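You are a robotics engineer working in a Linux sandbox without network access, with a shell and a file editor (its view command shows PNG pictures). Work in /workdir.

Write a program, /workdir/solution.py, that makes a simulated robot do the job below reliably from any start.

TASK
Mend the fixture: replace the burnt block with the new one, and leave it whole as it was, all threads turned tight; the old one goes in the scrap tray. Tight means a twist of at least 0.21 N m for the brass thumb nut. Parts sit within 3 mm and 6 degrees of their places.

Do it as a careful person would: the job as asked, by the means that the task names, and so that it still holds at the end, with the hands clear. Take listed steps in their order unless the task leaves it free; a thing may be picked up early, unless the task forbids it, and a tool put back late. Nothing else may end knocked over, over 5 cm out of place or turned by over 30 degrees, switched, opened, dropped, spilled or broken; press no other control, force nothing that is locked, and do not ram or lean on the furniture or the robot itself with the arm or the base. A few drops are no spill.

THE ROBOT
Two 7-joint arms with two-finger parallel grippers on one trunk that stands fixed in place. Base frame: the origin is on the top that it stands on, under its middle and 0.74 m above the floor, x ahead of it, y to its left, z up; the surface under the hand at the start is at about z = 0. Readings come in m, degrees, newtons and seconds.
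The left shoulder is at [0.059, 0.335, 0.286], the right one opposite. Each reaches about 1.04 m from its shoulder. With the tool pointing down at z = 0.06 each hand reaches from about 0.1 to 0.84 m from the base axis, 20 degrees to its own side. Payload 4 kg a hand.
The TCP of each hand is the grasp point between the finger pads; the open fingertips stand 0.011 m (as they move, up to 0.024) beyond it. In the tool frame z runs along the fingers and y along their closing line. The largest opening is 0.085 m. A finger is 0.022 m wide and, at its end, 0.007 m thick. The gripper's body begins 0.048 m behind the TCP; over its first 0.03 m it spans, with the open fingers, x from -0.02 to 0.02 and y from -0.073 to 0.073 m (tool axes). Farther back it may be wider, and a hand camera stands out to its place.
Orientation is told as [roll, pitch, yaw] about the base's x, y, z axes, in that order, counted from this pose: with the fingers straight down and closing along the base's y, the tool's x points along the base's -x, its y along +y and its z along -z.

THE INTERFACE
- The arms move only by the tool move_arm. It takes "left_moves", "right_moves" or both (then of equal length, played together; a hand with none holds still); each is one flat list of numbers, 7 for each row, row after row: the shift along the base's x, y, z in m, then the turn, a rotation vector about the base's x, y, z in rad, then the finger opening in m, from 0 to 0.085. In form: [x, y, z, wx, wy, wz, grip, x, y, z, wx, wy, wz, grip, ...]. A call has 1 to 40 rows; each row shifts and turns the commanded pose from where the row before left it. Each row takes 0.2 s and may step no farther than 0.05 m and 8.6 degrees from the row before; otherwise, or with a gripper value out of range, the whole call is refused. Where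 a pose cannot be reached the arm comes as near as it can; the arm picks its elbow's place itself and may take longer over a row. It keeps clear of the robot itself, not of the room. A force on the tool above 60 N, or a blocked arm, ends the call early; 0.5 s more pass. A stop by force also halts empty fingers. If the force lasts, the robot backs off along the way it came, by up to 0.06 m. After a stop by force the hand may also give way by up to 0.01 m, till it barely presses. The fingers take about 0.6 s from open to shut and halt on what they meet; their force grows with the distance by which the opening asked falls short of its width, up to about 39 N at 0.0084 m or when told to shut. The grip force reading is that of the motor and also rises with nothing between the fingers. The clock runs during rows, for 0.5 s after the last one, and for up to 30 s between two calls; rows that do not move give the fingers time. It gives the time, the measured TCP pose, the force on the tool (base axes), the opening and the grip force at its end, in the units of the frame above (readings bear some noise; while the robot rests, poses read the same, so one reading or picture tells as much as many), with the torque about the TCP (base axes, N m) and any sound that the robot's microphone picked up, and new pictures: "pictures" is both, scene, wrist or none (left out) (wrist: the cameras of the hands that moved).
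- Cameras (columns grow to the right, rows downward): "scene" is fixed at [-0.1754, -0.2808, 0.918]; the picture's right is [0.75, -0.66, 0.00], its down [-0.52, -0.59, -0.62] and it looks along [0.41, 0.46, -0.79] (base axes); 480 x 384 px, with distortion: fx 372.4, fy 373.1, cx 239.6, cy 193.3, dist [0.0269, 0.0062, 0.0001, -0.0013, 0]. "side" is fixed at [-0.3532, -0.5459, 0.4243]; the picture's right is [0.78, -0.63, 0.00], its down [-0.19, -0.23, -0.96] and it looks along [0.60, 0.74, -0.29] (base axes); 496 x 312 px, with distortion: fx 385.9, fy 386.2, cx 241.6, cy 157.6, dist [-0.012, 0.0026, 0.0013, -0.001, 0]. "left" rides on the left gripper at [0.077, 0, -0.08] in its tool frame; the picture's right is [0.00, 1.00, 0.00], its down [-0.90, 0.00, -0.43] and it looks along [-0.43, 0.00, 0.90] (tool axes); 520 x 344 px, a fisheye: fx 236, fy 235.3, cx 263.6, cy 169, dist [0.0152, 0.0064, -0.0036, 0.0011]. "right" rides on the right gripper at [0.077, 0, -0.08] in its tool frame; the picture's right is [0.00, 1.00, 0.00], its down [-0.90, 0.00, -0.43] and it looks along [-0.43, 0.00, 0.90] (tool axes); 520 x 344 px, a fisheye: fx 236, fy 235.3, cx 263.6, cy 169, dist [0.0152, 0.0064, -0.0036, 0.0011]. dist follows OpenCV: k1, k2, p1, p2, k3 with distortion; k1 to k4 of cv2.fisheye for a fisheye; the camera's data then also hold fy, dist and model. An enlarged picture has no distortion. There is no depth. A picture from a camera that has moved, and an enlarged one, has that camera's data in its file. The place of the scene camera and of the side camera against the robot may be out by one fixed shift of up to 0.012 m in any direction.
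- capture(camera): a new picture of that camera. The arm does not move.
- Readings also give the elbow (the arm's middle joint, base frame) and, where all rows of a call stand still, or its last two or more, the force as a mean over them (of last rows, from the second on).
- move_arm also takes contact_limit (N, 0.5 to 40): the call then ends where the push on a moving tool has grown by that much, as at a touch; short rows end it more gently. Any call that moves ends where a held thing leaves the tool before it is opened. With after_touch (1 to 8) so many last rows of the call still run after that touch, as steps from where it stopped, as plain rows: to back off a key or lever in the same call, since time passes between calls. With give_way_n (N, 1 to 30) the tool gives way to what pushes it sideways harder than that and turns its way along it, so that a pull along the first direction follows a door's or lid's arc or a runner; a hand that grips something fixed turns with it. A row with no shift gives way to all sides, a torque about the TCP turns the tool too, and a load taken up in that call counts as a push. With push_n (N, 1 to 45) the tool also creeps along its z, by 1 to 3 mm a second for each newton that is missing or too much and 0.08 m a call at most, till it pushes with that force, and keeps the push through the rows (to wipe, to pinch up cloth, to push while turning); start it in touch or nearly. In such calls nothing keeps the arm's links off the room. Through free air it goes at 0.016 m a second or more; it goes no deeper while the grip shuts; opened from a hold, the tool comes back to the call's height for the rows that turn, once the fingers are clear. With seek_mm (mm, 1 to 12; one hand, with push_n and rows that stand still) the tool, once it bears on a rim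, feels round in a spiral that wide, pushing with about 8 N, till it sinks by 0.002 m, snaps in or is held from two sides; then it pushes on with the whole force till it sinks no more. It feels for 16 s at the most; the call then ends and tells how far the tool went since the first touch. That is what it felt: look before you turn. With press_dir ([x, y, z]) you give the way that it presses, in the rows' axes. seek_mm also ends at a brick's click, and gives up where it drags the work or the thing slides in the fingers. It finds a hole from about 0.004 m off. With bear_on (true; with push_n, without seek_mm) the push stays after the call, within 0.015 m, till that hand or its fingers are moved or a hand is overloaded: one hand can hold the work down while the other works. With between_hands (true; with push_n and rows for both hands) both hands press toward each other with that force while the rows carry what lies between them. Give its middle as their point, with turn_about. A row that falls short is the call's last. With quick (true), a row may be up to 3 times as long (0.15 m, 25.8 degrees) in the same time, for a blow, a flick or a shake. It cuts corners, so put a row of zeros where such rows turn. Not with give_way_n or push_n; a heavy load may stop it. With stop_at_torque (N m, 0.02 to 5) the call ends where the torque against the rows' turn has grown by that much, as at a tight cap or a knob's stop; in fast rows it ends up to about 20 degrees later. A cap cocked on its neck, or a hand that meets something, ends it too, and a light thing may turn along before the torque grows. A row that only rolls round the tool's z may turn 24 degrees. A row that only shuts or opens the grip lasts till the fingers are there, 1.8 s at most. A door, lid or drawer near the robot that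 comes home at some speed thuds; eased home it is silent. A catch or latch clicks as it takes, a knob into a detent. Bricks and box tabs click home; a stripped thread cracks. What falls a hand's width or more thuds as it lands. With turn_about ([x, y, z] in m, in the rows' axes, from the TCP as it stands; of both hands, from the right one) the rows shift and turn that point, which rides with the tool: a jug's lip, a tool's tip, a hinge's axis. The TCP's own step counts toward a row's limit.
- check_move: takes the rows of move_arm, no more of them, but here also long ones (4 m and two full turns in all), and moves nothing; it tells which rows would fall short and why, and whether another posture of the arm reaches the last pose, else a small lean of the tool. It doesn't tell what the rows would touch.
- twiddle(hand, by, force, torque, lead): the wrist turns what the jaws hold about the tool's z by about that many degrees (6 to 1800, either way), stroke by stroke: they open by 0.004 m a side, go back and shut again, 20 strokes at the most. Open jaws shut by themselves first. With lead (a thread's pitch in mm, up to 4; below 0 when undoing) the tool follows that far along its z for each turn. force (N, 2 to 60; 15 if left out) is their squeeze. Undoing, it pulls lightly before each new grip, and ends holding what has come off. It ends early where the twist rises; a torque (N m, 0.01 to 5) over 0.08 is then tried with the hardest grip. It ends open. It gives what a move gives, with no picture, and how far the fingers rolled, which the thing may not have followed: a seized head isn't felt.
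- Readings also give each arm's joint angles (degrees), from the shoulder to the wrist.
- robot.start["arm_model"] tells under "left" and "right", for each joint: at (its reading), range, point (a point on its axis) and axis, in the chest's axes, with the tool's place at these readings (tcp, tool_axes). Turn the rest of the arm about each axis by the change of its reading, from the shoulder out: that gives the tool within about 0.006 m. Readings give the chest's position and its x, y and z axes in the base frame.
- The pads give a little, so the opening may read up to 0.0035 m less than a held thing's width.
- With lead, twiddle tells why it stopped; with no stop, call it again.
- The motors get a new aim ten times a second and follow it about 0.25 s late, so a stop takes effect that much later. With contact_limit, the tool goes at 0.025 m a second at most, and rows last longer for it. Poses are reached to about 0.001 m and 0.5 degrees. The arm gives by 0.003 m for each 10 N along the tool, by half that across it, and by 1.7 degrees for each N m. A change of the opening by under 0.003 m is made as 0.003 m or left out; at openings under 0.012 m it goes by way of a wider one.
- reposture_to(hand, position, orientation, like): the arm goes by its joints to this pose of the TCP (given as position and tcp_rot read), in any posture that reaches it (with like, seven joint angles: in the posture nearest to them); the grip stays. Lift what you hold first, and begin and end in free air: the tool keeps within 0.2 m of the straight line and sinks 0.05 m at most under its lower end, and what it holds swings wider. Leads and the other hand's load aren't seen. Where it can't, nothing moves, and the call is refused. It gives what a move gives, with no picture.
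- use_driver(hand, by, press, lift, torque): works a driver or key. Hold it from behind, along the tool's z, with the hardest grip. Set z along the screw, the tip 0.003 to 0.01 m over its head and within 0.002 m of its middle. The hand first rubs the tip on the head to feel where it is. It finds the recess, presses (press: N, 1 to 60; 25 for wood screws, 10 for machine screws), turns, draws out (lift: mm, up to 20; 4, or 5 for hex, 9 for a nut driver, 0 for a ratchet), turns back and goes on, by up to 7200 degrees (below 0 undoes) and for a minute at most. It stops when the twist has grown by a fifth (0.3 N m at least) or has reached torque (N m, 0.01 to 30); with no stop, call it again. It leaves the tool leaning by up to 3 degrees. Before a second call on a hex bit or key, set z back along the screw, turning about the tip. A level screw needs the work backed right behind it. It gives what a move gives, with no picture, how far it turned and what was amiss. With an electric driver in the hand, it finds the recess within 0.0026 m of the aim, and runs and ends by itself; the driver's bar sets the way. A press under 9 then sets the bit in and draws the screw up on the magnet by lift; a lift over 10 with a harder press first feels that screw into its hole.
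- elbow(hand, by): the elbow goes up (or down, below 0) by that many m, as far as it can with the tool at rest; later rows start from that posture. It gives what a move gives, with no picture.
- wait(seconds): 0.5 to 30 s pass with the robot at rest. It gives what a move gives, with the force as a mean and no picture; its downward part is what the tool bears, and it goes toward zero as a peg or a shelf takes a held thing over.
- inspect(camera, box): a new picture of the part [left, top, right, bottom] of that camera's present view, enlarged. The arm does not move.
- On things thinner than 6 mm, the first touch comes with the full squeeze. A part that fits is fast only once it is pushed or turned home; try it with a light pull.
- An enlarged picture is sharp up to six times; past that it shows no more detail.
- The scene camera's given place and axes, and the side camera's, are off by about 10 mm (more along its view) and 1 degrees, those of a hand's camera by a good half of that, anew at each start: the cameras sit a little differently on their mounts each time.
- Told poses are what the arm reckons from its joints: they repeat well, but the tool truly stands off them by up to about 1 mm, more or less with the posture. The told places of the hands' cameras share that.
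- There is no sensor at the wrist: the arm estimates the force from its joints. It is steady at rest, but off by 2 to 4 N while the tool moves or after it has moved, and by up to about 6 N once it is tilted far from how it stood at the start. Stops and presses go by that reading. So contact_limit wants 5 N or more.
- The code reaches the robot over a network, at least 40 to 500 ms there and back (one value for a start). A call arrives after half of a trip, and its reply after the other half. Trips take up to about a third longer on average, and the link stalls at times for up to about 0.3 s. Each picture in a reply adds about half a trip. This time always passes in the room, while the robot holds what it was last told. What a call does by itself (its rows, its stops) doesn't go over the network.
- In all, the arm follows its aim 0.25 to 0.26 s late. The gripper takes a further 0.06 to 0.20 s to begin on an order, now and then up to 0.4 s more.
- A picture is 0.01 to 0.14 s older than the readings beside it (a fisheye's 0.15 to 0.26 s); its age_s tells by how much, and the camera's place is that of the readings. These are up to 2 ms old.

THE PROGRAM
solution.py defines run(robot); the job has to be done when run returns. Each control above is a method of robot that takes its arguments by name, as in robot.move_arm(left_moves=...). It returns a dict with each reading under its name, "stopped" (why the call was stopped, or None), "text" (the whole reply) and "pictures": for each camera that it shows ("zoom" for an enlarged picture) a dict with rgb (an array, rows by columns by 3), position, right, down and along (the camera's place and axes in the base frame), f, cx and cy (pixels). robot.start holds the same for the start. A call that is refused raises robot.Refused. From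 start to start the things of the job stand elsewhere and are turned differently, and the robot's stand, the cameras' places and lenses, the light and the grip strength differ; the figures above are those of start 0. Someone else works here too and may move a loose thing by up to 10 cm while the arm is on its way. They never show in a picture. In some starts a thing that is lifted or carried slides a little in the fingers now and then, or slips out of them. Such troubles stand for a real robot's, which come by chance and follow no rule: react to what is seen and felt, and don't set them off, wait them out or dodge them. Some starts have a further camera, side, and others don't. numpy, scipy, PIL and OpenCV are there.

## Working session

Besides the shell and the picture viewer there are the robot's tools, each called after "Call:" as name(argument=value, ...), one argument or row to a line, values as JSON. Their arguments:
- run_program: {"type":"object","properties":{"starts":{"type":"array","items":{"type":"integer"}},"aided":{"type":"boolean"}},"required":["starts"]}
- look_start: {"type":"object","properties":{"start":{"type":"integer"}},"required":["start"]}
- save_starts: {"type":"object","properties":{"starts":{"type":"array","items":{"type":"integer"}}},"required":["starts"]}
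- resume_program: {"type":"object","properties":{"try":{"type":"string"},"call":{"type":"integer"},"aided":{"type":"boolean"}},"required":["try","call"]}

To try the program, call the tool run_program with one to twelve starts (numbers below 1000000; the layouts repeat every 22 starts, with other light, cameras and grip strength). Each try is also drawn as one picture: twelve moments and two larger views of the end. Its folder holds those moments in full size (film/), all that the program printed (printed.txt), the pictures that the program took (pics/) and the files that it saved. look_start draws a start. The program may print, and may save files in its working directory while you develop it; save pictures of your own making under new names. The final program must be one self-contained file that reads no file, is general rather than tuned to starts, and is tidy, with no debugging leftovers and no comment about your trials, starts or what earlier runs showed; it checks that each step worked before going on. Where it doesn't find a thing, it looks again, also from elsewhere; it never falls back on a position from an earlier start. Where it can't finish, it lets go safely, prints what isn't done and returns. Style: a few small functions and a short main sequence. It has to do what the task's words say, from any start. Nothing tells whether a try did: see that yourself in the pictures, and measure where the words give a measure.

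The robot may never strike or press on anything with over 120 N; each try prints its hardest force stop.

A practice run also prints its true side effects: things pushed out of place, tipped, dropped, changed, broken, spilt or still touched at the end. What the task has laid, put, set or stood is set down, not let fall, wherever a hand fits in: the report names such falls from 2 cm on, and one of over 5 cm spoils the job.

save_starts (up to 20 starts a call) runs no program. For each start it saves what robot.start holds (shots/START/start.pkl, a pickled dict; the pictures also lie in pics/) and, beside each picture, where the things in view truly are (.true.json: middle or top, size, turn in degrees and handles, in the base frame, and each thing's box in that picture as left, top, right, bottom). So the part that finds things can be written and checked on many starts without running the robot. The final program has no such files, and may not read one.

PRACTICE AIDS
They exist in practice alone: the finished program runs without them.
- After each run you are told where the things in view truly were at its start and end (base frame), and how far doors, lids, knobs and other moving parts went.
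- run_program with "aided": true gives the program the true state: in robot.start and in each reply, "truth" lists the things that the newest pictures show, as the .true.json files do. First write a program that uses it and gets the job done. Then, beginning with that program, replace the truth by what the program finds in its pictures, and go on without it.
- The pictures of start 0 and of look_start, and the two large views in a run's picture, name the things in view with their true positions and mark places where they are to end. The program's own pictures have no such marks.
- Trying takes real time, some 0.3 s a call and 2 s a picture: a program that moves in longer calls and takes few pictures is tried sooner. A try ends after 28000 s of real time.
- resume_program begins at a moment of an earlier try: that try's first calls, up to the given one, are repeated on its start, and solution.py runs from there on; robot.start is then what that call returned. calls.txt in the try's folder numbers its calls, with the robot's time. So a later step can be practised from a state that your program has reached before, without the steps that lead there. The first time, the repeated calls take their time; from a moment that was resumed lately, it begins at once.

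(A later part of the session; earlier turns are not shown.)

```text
t 3367.9 troubles 42 ['the arm was stopped on its way', 'the fingers met something', 'the thumb nut did not go down', 'the thumb nut does not rest wher', 'the thumb nut is not to be seen']

start 134: the program ran to its end; ended at 1826 s after 918 calls; force stops 0; side effects: none; picture: runs/032_start134/film.png
truly, at the start (base frame, m): fixture base middle [0.151, 0.572, 0.071], turned -79.0 degrees; new block middle [0.293, 0.425, 0.015], turned 60.0 degrees; blue nest plate middle [0.151, 0.572, 0.083], turned -79.0 degrees; black spacer middle [0.137, 0.645, 0.1], turned -79.0 degrees; black spacer middle [0.166, 0.498, 0.1], turned -79.0 degrees; press bar middle [0.151, 0.572, 0.112], turned -79.0 degrees; brass thumb nut middle [0.137, 0.645, 0.133], turned -79.0 degrees; brass thumb nut middle [0.166, 0.498, 0.133], turned -79.0 degrees; burnt block middle [0.151, 0.572, 0.067], turned -79.0 degrees; scrap tray top [0.095, 0.174, 0.004], turned 96.0 degrees; bottom right small parts cabinet drawer middle [0.565, 0.154, 0.339], slid to 0.0 (shut 0.0, open 0.125); third right small parts cabinet drawer middle [0.565, 0.154, 0.412], slid to 0.0 (shut 0.0, open 0.125); second right small parts cabinet drawer middle [0.565, 0.154, 0.485], slid to 0.0 (shut 0.0, open 0.125); bottom third small parts cabinet drawer middle [0.565, 0.251, 0.339], slid to 0.0 (shut 0.0, open 0.125); third third small parts cabinet drawer middle [0.565, 0.251, 0.412], slid to 0.0 (shut 0.0, open 0.125); top right small parts cabinet drawer middle [0.565, 0.154, 0.558], slid to 0.0 (shut 0.0, open 0.125)
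truly, at the end (base frame, m): fixture base middle [0.151, 0.572, 0.071], turned -79.0 degrees; new block middle [0.293, 0.425, 0.015], turned 60.0 degrees; blue nest plate middle [0.151, 0.572, 0.083], turned -79.0 degrees; black spacer middle [0.137, 0.645, 0.1], turned -115.0 degrees; black spacer middle [0.166, 0.498, 0.1], turned -79.0 degrees; press bar middle [0.152, 0.571, 0.112], turned -79.0 degrees; brass thumb nut middle [0.137, 0.645, 0.14], turned -172.0 degrees; brass thumb nut middle [0.166, 0.498, 0.14], turned -129.0 degrees; burnt block middle [0.151, 0.572, 0.067], turned -79.0 degrees; scrap tray top [0.095, 0.174, 0.004], turned 96.0 degrees; top second small parts cabinet drawer middle [0.565, 0.348, 0.558], slid to 0.0 (shut 0.0, open 0.125); top third small parts cabinet drawer middle [0.565, 0.251, 0.558], slid to 0.0 (shut 0.0, open 0.125); top left small parts cabinet drawer middle [0.565, 0.445, 0.558], slid to 0.0 (shut 0.0, open 0.125); second second small parts cabinet drawer middle [0.565, 0.348, 0.485], slid to 0.0 (shut 0.0, open 0.125); second third small parts cabinet drawer middle [0.565, 0.251, 0.485], slid to 0.0 (shut 0.0, open 0.125); top right small parts cabinet drawer middle [0.565, 0.154, 0.558], slid to 0.0 (shut 0.0, open 0.125)
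truly, parts that move: bottom right small parts cabinet drawer slides from 0 (shut) to 125 (open) mm: 0 at the start, 0 to 0 on the way, 0 at the end; third right small parts cabinet drawer slides from 0 (shut) to 125 (open) mm: 0 at the start, 0 to 0 on the way, 0 at the end; second right small parts cabinet drawer slides from 0 (shut) to 125 (open) mm: 0 at the start, 0 to 0 on the way, 0 at the end; bottom third small parts cabinet drawer slides from 0 (shut) to 125 (open) mm: 0 at the start, 0 to 0 on the way, 0 at the end; third third small parts cabinet drawer slides from 0 (shut) to 125 (open) mm: 0 at the start, 0 to 0 on the way, 0 at the end; top right small parts cabinet drawer slides from 0 (shut) to 125 (open) mm: 0 at the start, 0 to 0 on the way, 0 at the end; second second small parts cabinet drawer slides from 0 (shut) to 125 (open) mm: 0 at the start, 0 to 0 on the way, 0 at the end; third second small parts cabinet drawer slides from 0 (shut) to 125 (open) mm: 0 at the start, 0 to 0 on the way, 0 at the end
t 1825.4 troubles 13 ['the arm was stopped on its way', 'the fingers missed the thumb nut', 'the spacer did not come away', 'the spacer is not to be seen', 'the thumb nut did not come away']

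start 137: the program ran to its end; ended at 1583 s after 662 calls; force stops 0; side effects: none; picture: runs/032_start137/film.png
truly, at the start (base frame, m): fixture base middle [0.243, 0.041, 0.071], turned -105.0 degrees; new block middle [0.022, -0.127, 0.015], turned 79.0 degrees; blue nest plate middle [0.243, 0.041, 0.083], turned -105.0 degrees; black spacer middle [0.262, 0.113, 0.1], turned -105.0 degrees; black spacer middle [0.223, -0.031, 0.1], turned -105.0 degrees; press bar middle [0.243, 0.041, 0.112], turned -105.0 degrees; brass thumb nut middle [0.262, 0.113, 0.133], turned -105.0 degrees; brass thumb nut middle [0.223, -0.031, 0.133], turned -105.0 degrees; burnt block middle [0.243, 0.041, 0.067], turned -105.0 degrees; scrap tray top [0.235, -0.21, 0.004], turned -90.0 degrees; third third small parts cabinet drawer middle [0.565, -0.149, 0.412], slid to 0.0 (shut 0.0, open 0.125); bottom third small parts cabinet drawer middle [0.565, -0.149, 0.339], slid to 0.0 (shut 0.0, open 0.125); third left small parts cabinet drawer middle [0.565, 0.045, 0.412], slid to 0.0 (shut 0.0, open 0.125); third second small parts cabinet drawer middle [0.565, -0.052, 0.412], slid to 0.0 (shut 0.0, open 0.125); second third small parts cabinet drawer middle [0.565, -0.149, 0.485], slid to 0.0 (shut 0.0, open 0.125); second left small parts cabinet drawer middle [0.565, 0.045, 0.485], slid to 0.0 (shut 0.0, open 0.125)
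truly, at the end (base frame, m): fixture base middle [0.243, 0.041, 0.071], turned -105.0 degrees; new block middle [0.022, -0.127, 0.015], turned 79.0 degrees; blue nest plate middle [0.243, 0.041, 0.083], turned -105.0 degrees; black spacer middle [0.262, 0.113, 0.1], turned -105.0 degrees; black spacer middle [0.223, -0.031, 0.1], turned -105.0 degrees; press bar middle [0.243, 0.041, 0.112], turned -105.0 degrees; brass thumb nut middle [0.262, 0.113, 0.133], turned -105.0 degrees; brass thumb nut middle [0.366, 0.068, 0.008], turned -101.0 degrees; burnt block middle [0.243, 0.041, 0.067], turned -105.0 degrees; scrap tray top [0.235, -0.21, 0.004], turned -90.0 degrees; leaflet middle [0.481, 0.047, 0.133], turned -82.0 degrees; bottom left small parts cabinet drawer middle [0.565, 0.045, 0.339], slid to 0.0 (shut 0.0, open 0.125); bottom second small parts cabinet drawer middle [0.565, -0.052, 0.339], slid to 0.0 (shut 0.0, open 0.125); third left small parts cabinet drawer middle [0.565, 0.045, 0.412], slid to 0.0 (shut 0.0, open 0.125); scrap tray middle [0.235, -0.21, 0.015], turned -90.0 degrees; third second small parts cabinet drawer middle [0.565, -0.052, 0.412], slid to 0.0 (shut 0.0, open 0.125)
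truly, parts that move: third third small parts cabinet drawer slides from 0 (shut) to 125 (open) mm: 0 at the start, 0 to 0 on the way, 0 at the end; bottom third small parts cabinet drawer slides from 0 (shut) to 125 (open) mm: 0 at the start, 0 to 0 on the way, 0 at the end; third left small parts cabinet drawer slides from 0 (shut) to 125 (open) mm: 0 at the start, 0 to 0 on the way, 0 at the end; third second small parts cabinet drawer slides from 0 (shut) to 125 (open) mm: 0 at the start, 0 to 0 on the way, 0 at the end; second third small parts cabinet drawer slides from 0 (shut) to 125 (open) mm: 0 at the start, 0 to 0 on the way, 0 at the end; second left small parts cabinet drawer slides from 0 (shut) to 125 (open) mm: 0 at the start, 0 to 0 on the way, 0 at the end; bottom second small parts cabinet drawer slides from 0 (shut) to 125 (open) mm: 0 at the start, 0 to 0 on the way, 0 at the end; third right small parts cabinet drawer slides from 0 (shut) to 125 (open) mm: 0 at the start, 0 to 0 on the way, 0 at the end
stop stop
t 1583.0 troubles 23 ['the arm was stopped on its way', 'there is no way to move the thum']

start 138: the program ran to its end; ended at 2626 s after 1273 calls; force stops 0; side effects: none; picture: runs/032_start138/film.png
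truly, at the start (base frame, m): fixture base middle [0.187, 0.057, 0.071], turned -93.0 degrees; new block middle [-0.038, -0.107, 0.015], turned 103.0 degrees; blue nest plate middle [0.187, 0.057, 0.083], turned -93.0 degrees; black spacer middle [0.191, 0.131, 0.1], turned -93.0 degrees; black spacer middle [0.183, -0.018, 0.1], turned -93.0 degrees; press bar middle [0.187, 0.057, 0.112], turned -93.0 degrees; brass thumb nut middle [0.191, 0.131, 0.133], turned -93.0 degrees; brass thumb nut middle [0.183, -0.018, 0.133], turned -93.0 degrees; burnt block middle [0.187, 0.057, 0.067], turned -93.0 degrees; scrap tray top [0.146, -0.187, 0.004], turned -94.0 degrees; bottom second small parts cabinet drawer middle [0.515, -0.101, 0.339], slid to 0.0 (shut 0.0, open 0.125); third second small parts cabinet drawer middle [0.515, -0.101, 0.412], slid to 0.0 (shut 0.0, open 0.125); bottom third small parts cabinet drawer middle [0.515, -0.198, 0.339], slid to 0.0 (shut 0.0, open 0.125); third third small parts cabinet drawer middle [0.515, -0.198, 0.412], slid to 0.0 (shut 0.0, open 0.125); bottom left small parts cabinet drawer middle [0.515, -0.004, 0.339], slid to 0.0 (shut 0.0, open 0.125); third left small parts cabinet drawer middle [0.515, -0.004, 0.412], slid to 0.0 (shut 0.0, open 0.125)
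truly, at the end (base frame, m): fixture base middle [0.187, 0.057, 0.071], turned -93.0 degrees; new block middle [-0.038, -0.107, 0.015], turned 103.0 degrees; blue nest plate middle [0.187, 0.057, 0.083], turned -93.0 degrees; black spacer middle [0.103, -0.028, 0.015], turned -125.0 degrees; black spacer middle [0.183, -0.018, 0.1], turned -93.0 degrees; press bar middle [0.275, -0.112, 0.013], turned -105.0 degrees; brass thumb nut middle [0.204, 0.223, 0.008], turned 135.0 degrees; brass thumb nut middle [0.252, 0.271, 0.008], turned 135.0 degrees; burnt block middle [0.187, 0.057, 0.067], turned -93.0 degrees; scrap tray top [0.146, -0.187, 0.004], turned -94.0 degrees; scrap tray middle [0.146, -0.187, 0.015], turned -94.0 degrees; leaflet middle [0.427, 0.038, 0.133], turned -82.0 degrees; bottom left small parts cabinet drawer middle [0.515, -0.004, 0.339], slid to 0.0 (shut 0.0, open 0.125); top left small parts cabinet drawer middle [0.515, -0.004, 0.558], slid to 0.0 (shut 0.0, open 0.125); bottom second small parts cabinet drawer middle [0.515, -0.101, 0.339], slid to 0.0 (shut 0.0, open 0.125); second left small parts cabinet drawer middle [0.515, -0.004, 0.485], slid to 0.0 (shut 0.0, open 0.125)
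truly, parts that move: bottom second small parts cabinet drawer slides from 0 (shut) to 125 (open) mm: 0 at the start, 0 to 0 on the way, 0 at the end; third second small parts cabinet drawer slides from 0 (shut) to 125 (open) mm: 0 at the start, 0 to 0 on the way, 0 at the end; bottom third small parts cabinet drawer slides from 0 (shut) to 125 (open) mm: 0 at the start, 0 to 0 on the way, 0 at the end; third third small parts cabinet drawer slides from 0 (shut) to 125 (open) mm: 0 at the start, 0 to 0 on the way, 0 at the end; bottom left small parts cabinet drawer slides from 0 (shut) to 125 (open) mm: 0 at the start, 0 to 0 on the way, 0 at the end; third left small parts cabinet drawer slides from 0 (shut) to 125 (open) mm: 0 at the start, 0 to 0 on the way, 0 at the end; second right small parts cabinet drawer slides from 0 (shut) to 125 (open) mm: 0 at the start, 0 to 0 on the way, 0 at the end; third right small parts cabinet drawer slides from 0 (shut) to 125 (open) mm: 0 at the start, 0 to 0 on the way, 0 at the end
DROP thumb nut put [ 0.2848 -0.2269  0.0774]
stop stop
t 2626.0 troubles 33 ['the arm was stopped on its way', 'the thumb nut did not go down', 'the thumb nut does not rest wher', 'the thumb nut has been moved', 'the thumb nut is not to be seen']

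start 139: the program ran to its end; ended at 1880 s after 976 calls; force stops 0; side effects: none; picture: runs/032_start139/film.png
truly, at the start (base frame, m): fixture base middle [0.255, 0.046, 0.071], turned -89.0 degrees; new block middle [-0.006, -0.158, 0.015], turned 99.0 degrees; blue nest plate middle [0.255, 0.046, 0.083], turned -89.0 degrees; black spacer middle [0.254, 0.121, 0.1], turned -89.0 degrees; black spacer middle [0.257, -0.029, 0.1], turned -89.0 degrees; press bar middle [0.255, 0.046, 0.112], turned -89.0 degrees; brass thumb nut middle [0.254, 0.121, 0.133], turned -89.0 degrees; brass thumb nut middle [0.257, -0.029, 0.133], turned -89.0 degrees; burnt block middle [0.255, 0.046, 0.067], turned -89.0 degrees; scrap tray top [0.235, -0.31, 0.004], turned -90.0 degrees; bottom second small parts cabinet drawer middle [0.565, -0.152, 0.339], slid to 0.0 (shut 0.0, open 0.125); third second small parts cabinet drawer middle [0.565, -0.152, 0.412], slid to 0.0 (shut 0.0, open 0.125); bottom left small parts cabinet drawer middle [0.565, -0.055, 0.339], slid to 0.0 (shut 0.0, open 0.125); bottom third small parts cabinet drawer middle [0.565, -0.249, 0.339], slid to 0.0 (shut 0.0, open 0.125); third left small parts cabinet drawer middle [0.565, -0.055, 0.412], slid to 0.0 (shut 0.0, open 0.125); third third small parts cabinet drawer middle [0.565, -0.249, 0.412], slid to 0.0 (shut 0.0, open 0.125)
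truly, at the end (base frame, m): fixture base middle [0.256, 0.046, 0.071], turned -89.0 degrees; new block middle [-0.017, -0.161, 0.015], turned 92.0 degrees; blue nest plate middle [0.256, 0.046, 0.083], turned -89.0 degrees; black spacer middle [0.254, 0.121, 0.1], turned -89.0 degrees; black spacer middle [0.257, -0.029, 0.1], turned -89.0 degrees; press bar middle [0.256, 0.046, 0.112], turned -89.0 degrees; brass thumb nut middle [0.254, 0.121, 0.133], turned -89.0 degrees; brass thumb nut middle [0.43, -0.186, 0.008], turned 114.0 degrees; burnt block middle [0.256, 0.046, 0.067], turned -89.0 degrees; scrap tray top [0.232, -0.303, 0.004], turned -91.0 degrees; leaflet middle [0.492, 0.05, 0.133], turned -91.0 degrees; bottom left small parts cabinet drawer middle [0.565, -0.055, 0.339], slid to 0.0 (shut 0.0, open 0.125); third left small parts cabinet drawer middle [0.565, -0.055, 0.412], slid to 0.0 (shut 0.0, open 0.125); bottom second small parts cabinet drawer middle [0.565, -0.152, 0.339], slid to 0.0 (shut 0.0, open 0.125); third second small parts cabinet drawer middle [0.565, -0.152, 0.412], slid to 0.0 (shut 0.0, open 0.125); second left small parts cabinet drawer middle [0.565, -0.055, 0.485], slid to 0.0 (shut 0.0, open 0.125)
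truly, parts that move: bottom second small parts cabinet drawer slides from 0 (shut) to 125 (open) mm: 0 at the start, 0 to 0 on the way, 0 at the end; third second small parts cabinet drawer slides from 0 (shut) to 125 (open) mm: 0 at the start, 0 to 0 on the way, 0 at the end; bottom left small parts cabinet drawer slides from 0 (shut) to 125 (open) mm: 0 at the start, 0 to 0 on the way, 0 at the end; bottom third small parts cabinet drawer slides from 0 (shut) to 125 (open) mm: 0 at the start, 0 to 0 on the way, 0 at the end; third left small parts cabinet drawer slides from 0 (shut) to 125 (open) mm: 0 at the start, 0 to 0 on the way, 0 at the end; third third small parts cabinet drawer slides from 0 (shut) to 125 (open) mm: 0 at the start, 0 to 0 on the way, 0 at the end; second right small parts cabinet drawer slides from 0 (shut) to 125 (open) mm: 0 at the start, 0 to 0 on the way, 0 at the end; third right small parts cabinet drawer slides from 0 (shut) to 125 (open) mm: 0 at the start, 0 to 0 on the way, 0 at the end
stop stop
t 1879.8 troubles 25 ['the arm was stopped on its way', 'the fingers missed the thumb nut', 'the thumb nut does not rest wher', 'the thumb nut is not to be seen']

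start 141: the program ran to its end; ended at 1682 s after 967 calls; force stops 0; side effects: fx nut0 was dropped, not set down; fx nut2 was dropped, not set down; picture: runs/032_start141/film.png
truly, at the start (base frame, m): fixture base middle [0.151, 0.117, 0.071], turned -81.0 degrees; new block middle [0.108, -0.189, 0.015], turned -65.0 degrees; blue nest plate middle [0.151, 0.117, 0.083], turned -81.0 degrees; black spacer middle [0.139, 0.192, 0.1], turned -81.0 degrees; black spacer middle [0.162, 0.043, 0.1], turned -81.0 degrees; press bar middle [0.151, 0.117, 0.112], turned -81.0 degrees; brass thumb nut middle [0.139, 0.192, 0.133], turned -81.0 degrees; brass thumb nut middle [0.162, 0.043, 0.133], turned -81.0 degrees; burnt block middle [0.151, 0.117, 0.067], turned -81.0 degrees; scrap tray top [0.235, -0.26, 0.004], turned -90.0 degrees; bottom left small parts cabinet drawer middle [0.565, -0.005, 0.339], slid to 0.0 (shut 0.0, open 0.125); bottom second small parts cabinet drawer middle [0.565, -0.102, 0.339], slid to 0.0 (shut 0.0, open 0.125); third left small parts cabinet drawer middle [0.565, -0.005, 0.412], slid to 0.0 (shut 0.0, open 0.125); third second small parts cabinet drawer middle [0.565, -0.102, 0.412], slid to 0.0 (shut 0.0, open 0.125); second left small parts cabinet drawer middle [0.565, -0.005, 0.485], slid to 0.0 (shut 0.0, open 0.125); bottom third small parts cabinet drawer middle [0.565, -0.199, 0.339], slid to 0.0 (shut 0.0, open 0.125)
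truly, at the end (base frame, m): fixture base middle [0.151, 0.118, 0.071], turned -81.0 degrees; new block middle [0.108, -0.189, 0.015], turned -65.0 degrees; blue nest plate middle [0.151, 0.118, 0.083], turned -81.0 degrees; black spacer middle [0.139, 0.192, 0.1], turned 126.0 degrees; black spacer middle [0.162, 0.043, 0.1], turned -81.0 degrees; press bar middle [0.151, 0.117, 0.112], turned -81.0 degrees; brass thumb nut middle [0.139, 0.192, 0.14], turned 144.0 degrees; brass thumb nut middle [0.162, 0.043, 0.14], turned 9.0 degrees; burnt block middle [0.151, 0.118, 0.067], turned -81.0 degrees; scrap tray top [0.235, -0.26, 0.004], turned -90.0 degrees; top right small parts cabinet drawer middle [0.565, -0.296, 0.558], slid to 0.0 (shut 0.0, open 0.125); top third small parts cabinet drawer middle [0.565, -0.199, 0.558], slid to 0.0 (shut 0.0, open 0.125); second right small parts cabinet drawer middle [0.565, -0.296, 0.485], slid to 0.0 (shut 0.0, open 0.125); second third small parts cabinet drawer middle [0.565, -0.199, 0.485], slid to 0.0 (shut 0.0, open 0.125); top second small parts cabinet drawer middle [0.565, -0.102, 0.558], slid to 0.0 (shut 0.0, open 0.125); third right small parts cabinet drawer middle [0.565, -0.296, 0.412], slid to 0.0 (shut 0.0, open 0.125)
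truly, parts that move: bottom left small parts cabinet drawer slides from 0 (shut) to 125 (open) mm: 0 at the start, 0 to 0 on the way, 0 at the end; bottom second small parts cabinet drawer slides from 0 (shut) to 125 (open) mm: 0 at the start, 0 to 0 on the way, 0 at the end; third left small parts cabinet drawer slides from 0 (shut) to 125 (open) mm: 0 at the start, 0 to 0 on the way, 0 at the end; third second small parts cabinet drawer slides from 0 (shut) to 125 (open) mm: 0 at the start, 0 to 0 on the way, 0 at the end; second left small parts cabinet drawer slides from 0 (shut) to 125 (open) mm: 0 at the start, 0 to 0 on the way, 0 at the end; bottom third small parts cabinet drawer slides from 0 (shut) to 125 (open) mm: 0 at the start, 0 to 0 on the way, 0 at the end; second right small parts cabinet drawer slides from 0 (shut) to 125 (open) mm: 0 at the start, 0 to 0 on the way, 0 at the end; third right small parts cabinet drawer slides from 0 (shut) to 125 (open) mm: 0 at the start, 0 to 0 on the way, 0 at the end
t 1681.5 troubles 9 ['the arm was stopped on its way', 'the fingers met something', 'the thumb nut does not rest wher']

start 142: the program ran to its end; ended at 1361 s after 645 calls; force stops 0; side effects: none; picture: runs/032_start142/film.png
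truly, at the start (base frame, m): fixture base middle [0.202, -0.086, 0.071], turned 107.0 degrees; new block middle [-0.012, -0.132, 0.015], turned 168.0 degrees; blue nest plate middle [0.202, -0.086, 0.083], turned 107.0 degrees; black spacer middle [0.225, -0.158, 0.1], turned 107.0 degrees; black spacer middle [0.18, -0.014, 0.1], turned 107.0 degrees; press bar middle [0.202, -0.086, 0.112], turned 107.0 degrees; brass thumb nut middle [0.225, -0.158, 0.133], turned 107.0 degrees; brass thumb nut middle [0.18, -0.014, 0.133], turned 107.0 degrees; burnt block middle [0.202, -0.086, 0.067], turned 107.0 degrees; scrap tray top [0.015, 0.16, 0.004], turned 90.0 degrees
truly, at the end (base frame, m): fixture base middle [0.202, -0.086, 0.071], turned 107.0 degrees; new block middle [-0.012, -0.132, 0.015], turned 168.0 degrees; blue nest plate middle [0.202, -0.086, 0.083], turned 107.0 degrees; black spacer middle [0.225, -0.158, 0.1], turned 107.0 degrees; black spacer middle [0.18, -0.014, 0.1], turned 107.0 degrees; press bar middle [0.202, -0.086, 0.112], turned 107.0 degrees; brass thumb nut middle [0.257, 0.001, 0.008], turned -59.0 degrees; brass thumb nut middle [0.18, -0.014, 0.133], turned 107.0 degrees; burnt block middle [0.202, -0.086, 0.067], turned 107.0 degrees; scrap tray top [0.015, 0.16, 0.004], turned 90.0 degrees; scrap tray middle [0.015, 0.16, 0.015], turned 90.0 degrees
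stop stop
t 1360.9 troubles 23 ['the arm was stopped on its way', 'there is no way to move the thum']

start 144: the program ran to its end; ended at 1903 s after 880 calls; force stops 0; side effects: none; picture: runs/032_start144/film.png
truly, at the start (base frame, m): fixture base middle [0.196, 0.114, 0.071], turned -101.0 degrees; new block middle [0.011, -0.134, 0.015], turned 63.0 degrees; blue nest plate middle [0.196, 0.114, 0.083], turned -101.0 degrees; black spacer middle [0.21, 0.188, 0.1], turned -101.0 degrees; black spacer middle [0.182, 0.04, 0.1], turned -101.0 degrees; press bar middle [0.196, 0.114, 0.112], turned -101.0 degrees; brass thumb nut middle [0.21, 0.188, 0.133], turned -101.0 degrees; brass thumb nut middle [0.182, 0.04, 0.133], turned -101.0 degrees; burnt block middle [0.196, 0.114, 0.067], turned -101.0 degrees; scrap tray top [0.185, -0.16, 0.004], turned -90.0 degrees; bottom second small parts cabinet drawer middle [0.515, -0.001, 0.339], slid to 0.0 (shut 0.0, open 0.125); bottom third small parts cabinet drawer middle [0.515, -0.098, 0.339], slid to 0.0 (shut 0.0, open 0.125); third second small parts cabinet drawer middle [0.515, -0.001, 0.412], slid to 0.0 (shut 0.0, open 0.125); bottom left small parts cabinet drawer middle [0.515, 0.096, 0.339], slid to 0.0 (shut 0.0, open 0.125); third third small parts cabinet drawer middle [0.515, -0.098, 0.412], slid to 0.0 (shut 0.0, open 0.125); third left small parts cabinet drawer middle [0.515, 0.096, 0.412], slid to 0.0 (shut 0.0, open 0.125)
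truly, at the end (base frame, m): fixture base middle [0.196, 0.114, 0.071], turned -101.0 degrees; new block middle [0.011, -0.134, 0.015], turned 63.0 degrees; blue nest plate middle [0.196, 0.114, 0.083], turned -101.0 degrees; black spacer middle [0.21, 0.188, 0.1], turned -101.0 degrees; black spacer middle [0.182, 0.04, 0.1], turned -101.0 degrees; press bar middle [0.196, 0.114, 0.112], turned -101.0 degrees; brass thumb nut middle [0.29, 0.067, 0.008], turned -106.0 degrees; brass thumb nut middle [0.275, -0.042, 0.008], turned -43.0 degrees; burnt block middle [0.196, 0.114, 0.067], turned -101.0 degrees; scrap tray top [0.185, -0.16, 0.004], turned -90.0 degrees; leaflet middle [0.421, 0.101, 0.133], turned -88.0 degrees; bottom left small parts cabinet drawer middle [0.515, 0.096, 0.339], slid to 0.0 (shut 0.0, open 0.125); bottom second small parts cabinet drawer middle [0.515, -0.001, 0.339], slid to 0.0 (shut 0.0, open 0.125); third left small parts cabinet drawer middle [0.515, 0.096, 0.412], slid to 0.0 (shut 0.0, open 0.125); bottom third small parts cabinet drawer middle [0.515, -0.098, 0.339], slid to 0.0 (shut 0.0, open 0.125); scrap tray middle [0.185, -0.16, 0.015], turned -90.0 degrees
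truly, parts that move: bottom second small parts cabinet drawer slides from 0 (shut) to 125 (open) mm: 0 at the start, 0 to 0 on the way, 0 at the end; bottom third small parts cabinet drawer slides from 0 (shut) to 125 (open) mm: 0 at the start, 0 to 0 on the way, 0 at the end; third second small parts cabinet drawer slides from 0 (shut) to 125 (open) mm: 0 at the start, 0 to 0 on the way, 0 at the end; bottom left small parts cabinet drawer slides from 0 (shut) to 125 (open) mm: 0 at the start, 0 to 0 on the way, 0 at the end; third third small parts cabinet drawer slides from 0 (shut) to 125 (open) mm: 0 at the start, 0 to 0 on the way, 0 at the end; third left small parts cabinet drawer slides from 0 (shut) to 125 (open) mm: 0 at the start, 0 to 0 on the way, 0 at the end; second right small parts cabinet drawer slides from 0 (shut) to 125 (open) mm: 0 at the start, 0 to 0 on the way, 0 at the end; third right small parts cabinet drawer slides from 0 (shut) to 125 (open) mm: 0 at the start, 0 to 0 on the way, 0 at the end
stop stop
t 1902.8 troubles 26 ['the arm was stopped on its way', 'the fingers missed the thumb nut', 'the thumb nut did not go down', 'there is no way to move the thum']

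start 147: the program ran to its end; ended at 2382 s after 1284 calls; force stops 0; side effects: none; picture: runs/032_start147/film.png
truly, at the start (base frame, m): fixture base middle [0.175, 0.144, 0.071], turned -49.0 degrees; new block middle [0.066, -0.198, 0.015], turned -117.0 degrees; blue nest plate middle [0.175, 0.144, 0.083], turned -49.0 degrees; black spacer middle [0.125, 0.2, 0.1], turned -49.0 degrees; black spacer middle [0.224, 0.087, 0.1], turned -49.0 degrees; press bar middle [0.175, 0.144, 0.112], turned -49.0 degrees; brass thumb nut middle [0.125, 0.2, 0.133], turned -49.0 degrees; brass thumb nut middle [0.224, 0.087, 0.133], turned -49.0 degrees; burnt block middle [0.175, 0.144, 0.067], turned -49.0 degrees; scrap tray top [0.22, -0.121, 0.004], turned 69.0 degrees; bottom left small parts cabinet drawer middle [0.565, 0.045, 0.339], slid to 0.0 (shut 0.0, open 0.125); bottom second small parts cabinet drawer middle [0.565, -0.052, 0.339], slid to 0.0 (shut 0.0, open 0.125); third left small parts cabinet drawer middle [0.565, 0.045, 0.412], slid to 0.0 (shut 0.0, open 0.125); third second small parts cabinet drawer middle [0.565, -0.052, 0.412], slid to 0.0 (shut 0.0, open 0.125); leaflet middle [0.452, 0.077, 0.133], turned -94.0 degrees; bottom third small parts cabinet drawer middle [0.565, -0.149, 0.339], slid to 0.0 (shut 0.0, open 0.125)
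truly, at the end (base frame, m): fixture base middle [0.175, 0.144, 0.071], turned -49.0 degrees; new block middle [0.066, -0.198, 0.015], turned -117.0 degrees; blue nest plate middle [0.174, 0.144, 0.083], turned -49.0 degrees; black spacer middle [0.125, 0.2, 0.1], turned -16.0 degrees; black spacer middle [0.224, 0.087, 0.1], turned -49.0 degrees; press bar middle [0.175, 0.143, 0.112], turned -49.0 degrees; brass thumb nut middle [0.125, 0.2, 0.14], turned -71.0 degrees; brass thumb nut middle [0.224, 0.087, 0.14], turned 18.0 degrees; burnt block middle [0.174, 0.144, 0.067], turned -49.0 degrees; scrap tray top [0.22, -0.121, 0.004], turned 69.0 degrees; top right small parts cabinet drawer middle [0.565, -0.246, 0.558], slid to 0.0 (shut 0.0, open 0.125); second right small parts cabinet drawer middle [0.565, -0.246, 0.485], slid to 0.0 (shut 0.0, open 0.125); top third small parts cabinet drawer middle [0.565, -0.149, 0.558], slid to 0.0 (shut 0.0, open 0.125); second third small parts cabinet drawer middle [0.565, -0.149, 0.485], slid to 0.0 (shut 0.0, open 0.125); third right small parts cabinet drawer middle [0.565, -0.246, 0.412], slid to 0.0 (shut 0.0, open 0.125); top second small parts cabinet drawer middle [0.565, -0.052, 0.558], slid to 0.0 (shut 0.0, open 0.125)
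truly, parts that move: bottom left small parts cabinet drawer slides from 0 (shut) to 125 (open) mm: 0 at the start, 0 to 0 on the way, 0 at the end; bottom second small parts cabinet drawer slides from 0 (shut) to 125 (open) mm: 0 at the start, 0 to 0 on the way, 0 at the end; third left small parts cabinet drawer slides from 0 (shut) to 125 (open) mm: 0 at the start, 0 to 0 on the way, 0 at the end; third second small parts cabinet drawer slides from 0 (shut) to 125 (open) mm: 0 at the start, 0 to 0 on the way, 0 at the end; bottom third small parts cabinet drawer slides from 0 (shut) to 125 (open) mm: 0 at the start, 0 to 0 on the way, 0 at the end; third right small parts cabinet drawer slides from 0 (shut) to 125 (open) mm: 0 at the start, 0 to 0 on the way, 0 at the end; bottom right small parts cabinet drawer slides from 0 (shut) to 125 (open) mm: 0 at the start, 0 to 0 on the way, 0 at the end; second third small parts cabinet drawer slides from 0 (shut) to 125 (open) mm: 0 at the start, 0 to 0 on the way, 0 at the end
DROP thumb nut put [ 0.3111 -0.3615  0.03  ]
t 2382.0 troubles 19 ['the arm was stopped on its way', 'the fingers missed the thumb nut', 'the spacer does not rest where i', 'the spacer is not to be seen', 'the thumb nut did not go down']

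start 150: the program ran to its end; ended at 3027 s after 1297 calls; force stops 0; side effects: none; picture: runs/032_start150/film.png
truly, at the start (base frame, m): fixture base middle [0.151, 0.589, 0.071], turned -141.0 degrees; new block middle [0.012, 0.212, 0.015], turned -127.0 degrees; blue nest plate middle [0.151, 0.589, 0.083], turned -141.0 degrees; black spacer middle [0.209, 0.636, 0.1], turned -141.0 degrees; black spacer middle [0.093, 0.541, 0.1], turned -141.0 degrees; press bar middle [0.151, 0.589, 0.112], turned -141.0 degrees; brass thumb nut middle [0.209, 0.636, 0.133], turned -141.0 degrees; brass thumb nut middle [0.093, 0.541, 0.133], turned -141.0 degrees; burnt block middle [0.151, 0.589, 0.067], turned -141.0 degrees; scrap tray top [0.185, 0.14, 0.004], turned -90.0 degrees; bottom right small parts cabinet drawer middle [0.515, 0.104, 0.339], slid to 0.0 (shut 0.0, open 0.125); third right small parts cabinet drawer middle [0.515, 0.104, 0.412], slid to 0.0 (shut 0.0, open 0.125); bottom third small parts cabinet drawer middle [0.515, 0.201, 0.339], slid to 0.0 (shut 0.0, open 0.125); third third small parts cabinet drawer middle [0.515, 0.201, 0.412], slid to 0.0 (shut 0.0, open 0.125); second right small parts cabinet drawer middle [0.515, 0.104, 0.485], slid to 0.0 (shut 0.0, open 0.125); second third small parts cabinet drawer middle [0.515, 0.201, 0.485], slid to 0.0 (shut 0.0, open 0.125)
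truly, at the end (base frame, m): fixture base middle [0.151, 0.589, 0.071], turned -141.0 degrees; new block middle [0.012, 0.212, 0.015], turned -127.0 degrees; blue nest plate middle [0.151, 0.589, 0.083], turned -141.0 degrees; black spacer middle [0.209, 0.637, 0.1], turned -35.0 degrees; black spacer middle [0.092, 0.541, 0.1], turned -141.0 degrees; press bar middle [0.151, 0.589, 0.112], turned -141.0 degrees; brass thumb nut middle [0.253, 0.85, 0.013], turned -40.0 degrees; brass thumb nut middle [-0.021, 0.782, 0.008], turned 72.0 degrees; burnt block middle [0.151, 0.589, 0.067], turned -141.0 degrees; scrap tray top [0.185, 0.14, 0.004], turned -90.0 degrees; leaflet middle [0.445, 0.443, 0.133], turned -94.0 degrees
truly, parts that move: bottom right small parts cabinet drawer slides from 0 (shut) to 125 (open) mm: 0 at the start, 0 to 0 on the way, 0 at the end; third right small parts cabinet drawer slides from 0 (shut) to 125 (open) mm: 0 at the start, 0 to 0 on the way, 0 at the end; bottom third small parts cabinet drawer slides from 0 (shut) to 125 (open) mm: 0 at the start, 0 to 0 on the way, 0 at the end; third third small parts cabinet drawer slides from 0 (shut) to 125 (open) mm: 0 at the start, 0 to 0 on the way, 0 at the end; second right small parts cabinet drawer slides from 0 (shut) to 125 (open) mm: 0 at the start, 0 to 0 on the way, 0 at the end; second third small parts cabinet drawer slides from 0 (shut) to 125 (open) mm: 0 at the start, 0 to 0 on the way, 0 at the end; second second small parts cabinet drawer slides from 0 (shut) to 125 (open) mm: 0 at the start, 0 to 0 on the way, 0 at the end; third second small parts cabinet drawer slides from 0 (shut) to 125 (open) mm: 0 at the start, 0 to 0 on the way, 0 at the end
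DROP thumb nut put [0.0921 0.5422 0.1816]
stop stop
t 3026.3 troubles 36 ['the arm was stopped on its way', 'the fingers met something', 'the fingers missed the spacer', 'the fingers missed the thumb nut', 'the spacer does not rest where i']
```

```bash
cd /workdir; ls; ls runs | tail -30; wc -l dev/p?.py; cat dev/build.sh; cat dev/lg.sh
```

```text
__pycache__
dev
pics
runs
shots
solution.py
start0
030_start106
030_start107
030_start108
030_start109
030_start110
030_start111
031_start112
031_start113
031_start115
031_start116
031_start117
031_start118
031_start119
031_start120
031_start123
031_start124
031_start126
031_start129
032_start130
032_start131
032_start132
032_start134
032_start137
032_start138
032_start139
032_start141
032_start142
032_start144
032_start147
032_start150
   98 dev/p0.py
  133 dev/p1.py
  156 dev/p2.py
  124 dev/p3.py
  521 dev/p4.py
 1032 total
#!/bin/bash
# build.sh [final]: solution.py with or without the debug wrappers
cd /workdir; cat dev/p0.py dev/p1.py dev/p2.py dev/p3.py dev/p4.py > solution.py; wc -l solution.py
[ "$1" = final ] || cat dev/dbg.py $1 >> solution.py; python3 -m py_compile solution.py
#!/bin/bash
# lg.sh run [width]: short log
grep -v -E "^   [lr] .*\] $" runs/$1/log.txt | sed 's/ q \[[^]]*\]//; s/  */ /g; s/\[ /[/g; s/stopped in row/row/; s/([a-z]* hand)//' | cut -c1-${2:-170}
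```

```bash
cd /workdir; cat dev/p0.py dev/p1.py
```

```text
"""Mends the fixture: takes it apart, swaps the burnt block for the new one and builds it up again."""
from contextlib import suppress

import cv2
import numpy as np
from numpy.linalg import inv, norm
from scipy import ndimage, optimize
from scipy.spatial.transform import Rotation

# A pose is [x, y, z, roll, pitch, yaw] in m and rad, a frame is its 4 x 4 matrix. In the hand's frame the
# fingers point along -z and close along y, and the camera stands out toward -x.
OPEN, SLACK, HOVER, LEAD, THREAD, TIGHT, POSTS = 0.085, 0.014, 0.09, 0.00125, 0.007, 0.3, (-0.075, 0.075)
FEET = np.array([[0.06, 0.33], [0.06, -0.33]])
RANDOM = np.random.default_rng(0)


class Trouble(Exception):
    """A step did not work."""


def wrap(angle):
    return (angle + np.pi) % (2 * np.pi) - np.pi


def frame(pose):
    rows = np.reshape(pose, (-1, 6))
    matrix = np.tile(np.eye(4), (len(rows), 1, 1))
    matrix[:, :3, :3], matrix[:, :3, 3] = Rotation.from_euler('xyz', rows[:, 3:]).as_matrix(), rows[:, :3]
    return matrix.reshape(*np.shape(pose)[:-1], 4, 4)


def shift(x=0.0, y=0.0, z=0.0, roll=0.0, pitch=0.0, yaw=0.0):
    return frame(np.stack(np.broadcast_arrays(x, y, z, roll, pitch, yaw), -1))


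def pose_of(matrix):
    return np.r_[matrix[:3, 3], Rotation.from_matrix(matrix[:3, :3]).as_euler('xyz')]


def placed(matrix, points):
    return points @ np.swapaxes(matrix[..., :3, :3], -1, -2) + matrix[..., None, :3, 3]


def apart(one, other):
    return norm(one[..., :3, 3] - other[..., :3, 3], axis=-1)


def lean(matrix):
    return np.arccos(matrix[..., 2, 2].clip(-1, 1))


def raised(pose, by):
    return pose + [0, 0, by, 0, 0, 0]


def moved(matrix, values, free):
    """The frame shifted along and turned about the base's axes; `free` tells which entries of a pose the values are."""
    change = np.zeros(6)
    change[list(free)] = values
    return shift(*matrix[:3, 3]) @ frame(change) @ shift(*-matrix[:3, 3]) @ matrix


def best(found):
    return max(found, key=lambda one: one[0])


def grid(*values):
    return np.stack(np.meshgrid(*values, indexing='ij'), -1).reshape(-1, len(values))


def circle(radius, z, count):
    angles = np.arange(count) * 2 * np.pi / count
    return np.c_[radius * np.cos(angles), radius * np.sin(angles), np.full(count, z)]


def finger_reach(gap):
    """How far the fingertips stand beyond the TCP at this opening."""
    return np.sqrt(0.0572 ** 2 - (gap / 2 - 0.0052) ** 2) - 0.0324


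def hand_points(width, slack=SLACK):
    """Points on the fingers as they close by that slack to that width, the body, the camera and the wrist."""
    half, tip = min(width + slack, OPEN) / 2, -finger_reach(width)
    fingers = [grid([-0.011, 0, 0.011], [-half - out, half + out], [z]) for out, z in ((0, tip), (0.007, tip), (0.016, 0), (0.028, 0.02))]
    body = grid(np.linspace(-0.024, 0.024, 5), np.linspace(-0.075, 0.075, 13), [0.044])
    camera = grid(np.linspace(-0.103, -0.05, 5), np.linspace(-0.024, 0.024, 5), [0.066])
    return np.vstack([*fingers, body, camera, *(circle(min(0.03 + 0.15 * z, 0.06), z, 16) for z in np.arange(0.075, 0.37, 0.04))])


def eased(hands):
    """Frames of the hand for laying a part down: steep ones lean less, and the part tips the rest of the way."""
    steep = abs(hands[..., 2, 0]) > 0.6
    return shift(z=0.003 * steep) @ hands @ shift(pitch=0.26 * steep * np.sign(hands[..., 2, 0]))


def slanted_up(hand):
    """A change of pose that rises by 1 m and keeps between the fingers what is there."""
    return np.r_[[0, 0, 1] - hand[2, 1] * hand[:3, 1], 0, 0, 0] / (1 - hand[2, 1] ** 2)


class Arm:
    """One arm: its readings, a rough model of its reach, its moves and its camera."""

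    def __init__(self, robot, side):
        self.robot, self.side, self.sense = robot, side, 1 if side == 'right' else -1
        model = robot.start['arm_model'][side]
        points = np.array(model['point'] + [model['tcp']]) + robot.start['chest position']
        self.shoulder = np.r_[points[0, :2], points[1, 2]]
        self.links = norm(points[[3, 5, 7]] - points[[1, 3, 5]], axis=1)
        self.read(robot.start, new_aim=True)
        self.gap, self.mount, self.calibrated, self.bench_colour = OPEN, np.eye(4), False, np.ones(3)
        self.wide = View(robot.start['pictures'][side], self)
        self.lens, self.home = inv(self.frame) @ self.wide.told, self.facing(0, 0.19, 0.45)

    def read(self, reply, new_aim=False):
        """Takes in a reply; False if the call was stopped or fell short."""
        get = lambda name: np.array(reply[f'{self.side}_{name}'])
        self.reply, self.joints, self.opening = reply, np.radians(get('joint angles')), float(get('opening'))
        self.frame = frame(np.r_[get('position'), np.radians(get('tcp_rot'))])
        self.pose = self.pose_for(self.frame, self.sense * self.joints[6])
        stopped = reply['stopped'] or 'out of reach' in reply['text']
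        if new_aim or stopped:
            self.aim = self.pose
        return not stopped

    def bearing(self, hand):
        wrist = hand[..., :3, 3] + self.links[2] * hand[..., :3, 2] - self.shoulder
        return np.arctan2(wrist[..., 1], wrist[..., 0])

    def pose_for(self, hand, wrist=None):
        """The pose of this frame, its yaw counted as the last joint has to turn for it."""
        pose = pose_of(hand)
        middle = self.bearing(hand) - np.pi + (self.sense * self.posture(hand)[0][6] if wrist is None else wrist)
        return np.r_[pose[:5], middle + wrap(pose[5] - middle)]

    def posture(self, hands):
        """Joint angles with the elbow up for frames of the hand, and how far they stay from their ends."""
        upper, fore, hand = self.links
        wrist = hands[..., :3, 3] + hand * hands[..., :3, 2] - self.shoulder
        span, bearing = norm(wrist, axis=-1), self.bearing(hands)
        elbow = np.arccos(np.clip((span ** 2 - 0.025 ** 2 - upper ** 2 - fore ** 2) / (2 * upper * fore), -1, 1))
        lean = np.arccos(wrist[..., 2] / span) - np.arctan2(fore * np.sin(elbow), upper + fore * np.cos(elbow))
        rest = np.swapaxes(shift(pitch=lean + elbow, yaw=bearing)[..., :3, :3], -1, -2) @ hands[..., :3, :3] * [1, -1, -1]
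        twist, bend = np.arctan2(rest[..., 1, 2], rest[..., 0, 2]), np.arccos(np.clip(rest[..., 2, 2], -1, 1))
        roll = np.arctan2(rest[..., 2, 1], -rest[..., 2, 0])
        joints = np.stack([self.sense * bearing, lean, 0 * lean, elbow, -self.sense * twist, bend, -self.sense * roll], -1)
        outward = hands[..., :2, 3] - self.shoulder[:2]
        upright = np.arctan2(hands[..., 1, 0], hands[..., 0, 0]) + np.pi - np.arctan2(outward[..., 1], outward[..., 0])
        roll = np.maximum(abs(roll), abs(wrap(upright + roll) - roll))  # The last joint has to allow for straightening the hand.
        mast = 2 * (1.74 - joints[..., 0]) + 20 * (0.3 - self.sense * wrist[..., 1]).clip(0)
        margins = [2 * (2.53 - elbow), elbow - 0.5, 2.04 - bend, bend - 0.08, 1.6 - abs(twist), 2.95 - roll, mast]
        return joints, np.min(margins, axis=0)

    def rows(self, path, step, turn):
        poses = [self.aim]
        for goal in path:
            count = max(norm((goal - poses[-1])[:3]) / step, np.abs(goal - poses[-1])[3:].sum() / turn)
            poses += list(np.linspace(poses[-1], goal, int(count) + 2)[1:])
        poses = np.array(poses)
        turns = Rotation.from_euler('xyz', poses[:, 3:])
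        return np.c_[np.diff(poses[:, :3].round(4), axis=0), (turns[1:] * turns[:-1].inv()).as_rotvec(),
                     np.full(len(poses) - 1, self.gap)].ravel().tolist()

    def move(self, *path, gap=None, step=0.04, turn=0.145, **options):
        """Moves through the poses; False if it was stopped or fell short."""
        self.gap = self.gap if gap is None else gap
        rows, self.aim = self.rows(path, step, turn), path[-1]
        return all(self.read(self.robot.move_arm(**{self.side + '_moves': rows[i:i + 280]}, **options)) for i in range(0, len(rows), 280))

    def settle(self, pose):
        """Moves there and corrects what the arm stands off."""
        for _ in range(3):
            if not self.move(pose, pose):
                return False
            if np.abs((self.pose - pose) * [1, 1, 0.5, 0.05, 0.05, 0.07]).max() < 0.0004:
                break
            self.aim = pose + 0.6 * (self.pose - pose)
        return True

    def grip(self, gap):
        self.gap = gap
        self.read(self.robot.move_arm(**{self.side + '_moves': [0.0] * 6 + [gap]}))

    def release(self):
        """Opens the fingers a little and draws them up."""
        self.grip(max(self.gap, min(self.opening + SLACK, OPEN)))
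        clear = self.aim + 0.03 * slanted_up(self.frame)
        self.move(clear, *[raised(clear, HOVER - 0.03)] * 2)

    def holds(self, part):
        return abs(self.opening + 0.001 - part.span(inv(part.local))) < 0.004

    def reposture(self, pose, like=None):
        like = np.degrees(self.posture(frame(pose))[0] if like is None else like)
        self.read(self.robot.reposture_to(hand=self.side, position=pose[:3].tolist(), orientation=np.degrees(wrap(pose[3:])).tolist(),
                                          like=like.tolist()), new_aim=True)

    def tuck(self):
        """Where the elbow has swung aside, brings it back up, in steps so small that the hand stays in its place."""
        pose, goal = self.aim, self.posture(frame(self.aim))[0]
        if goal[0] > 1.35 and goal[1] > 0.3:
            goal[::2] += [-0.2, -0.3, 0.15, 0.1]  # Reaching across, it stays ahead of the mast.
        swing = abs(self.joints[2] - goal[2])
        with suppress(self.robot.Refused):
            for like in np.linspace(self.joints, goal, (swing > 0.27) * int(swing / 0.42 + 2))[1:]:
                self.reposture(pose, like)

    def facing(self, bearing, radius, z, pitch=0.0):
        """A pose beside the arm's own foot, the camera outward."""
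        return self.pose_for(shift(*self.shoulder[:2], z, yaw=bearing) @ shift(radius, pitch=pitch, yaw=np.pi))

    def draw_in(self):
        """Brings the hand back from the furniture and up over the arm's own foot."""
        home = self.home
        near = np.r_[min(self.pose[0], home[0]), self.pose[1], max(self.pose[2], 0.38), self.pose[3:]]
        near[5] = 0.75 * near[5] + 0.25 * (self.bearing(frame(near)) - np.pi)
        self.move(near, np.r_[home[0], (near[1:] + home[1:]) / 2], home, gap=0.02)
        self.reposture(home)

    def park(self):
        self.reposture(self.facing(0, 0.25, 0.67, 0.55))

    def look(self, points=None):
        """A new picture, enlarged around these points if there are any."""
        if points is None:
            return View(self.robot.capture(camera=self.side)['pictures'][self.side], self)
        pixels, size = self.wide.project(points, self.frame @ self.lens @ self.mount), self.wide.rgb.shape[1::-1]
        half = np.minimum(np.ptp(pixels, axis=0).max() / 2 + 22, min(size) / 2)
        middle = ((pixels.min(0) + pixels.max(0)) / 2).clip(half, size - half)
        reply = self.robot.inspect(camera=self.side, box=np.r_[middle - half, middle + half].astype(int).tolist())
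        return View(reply['pictures']['zoom'], self)
```

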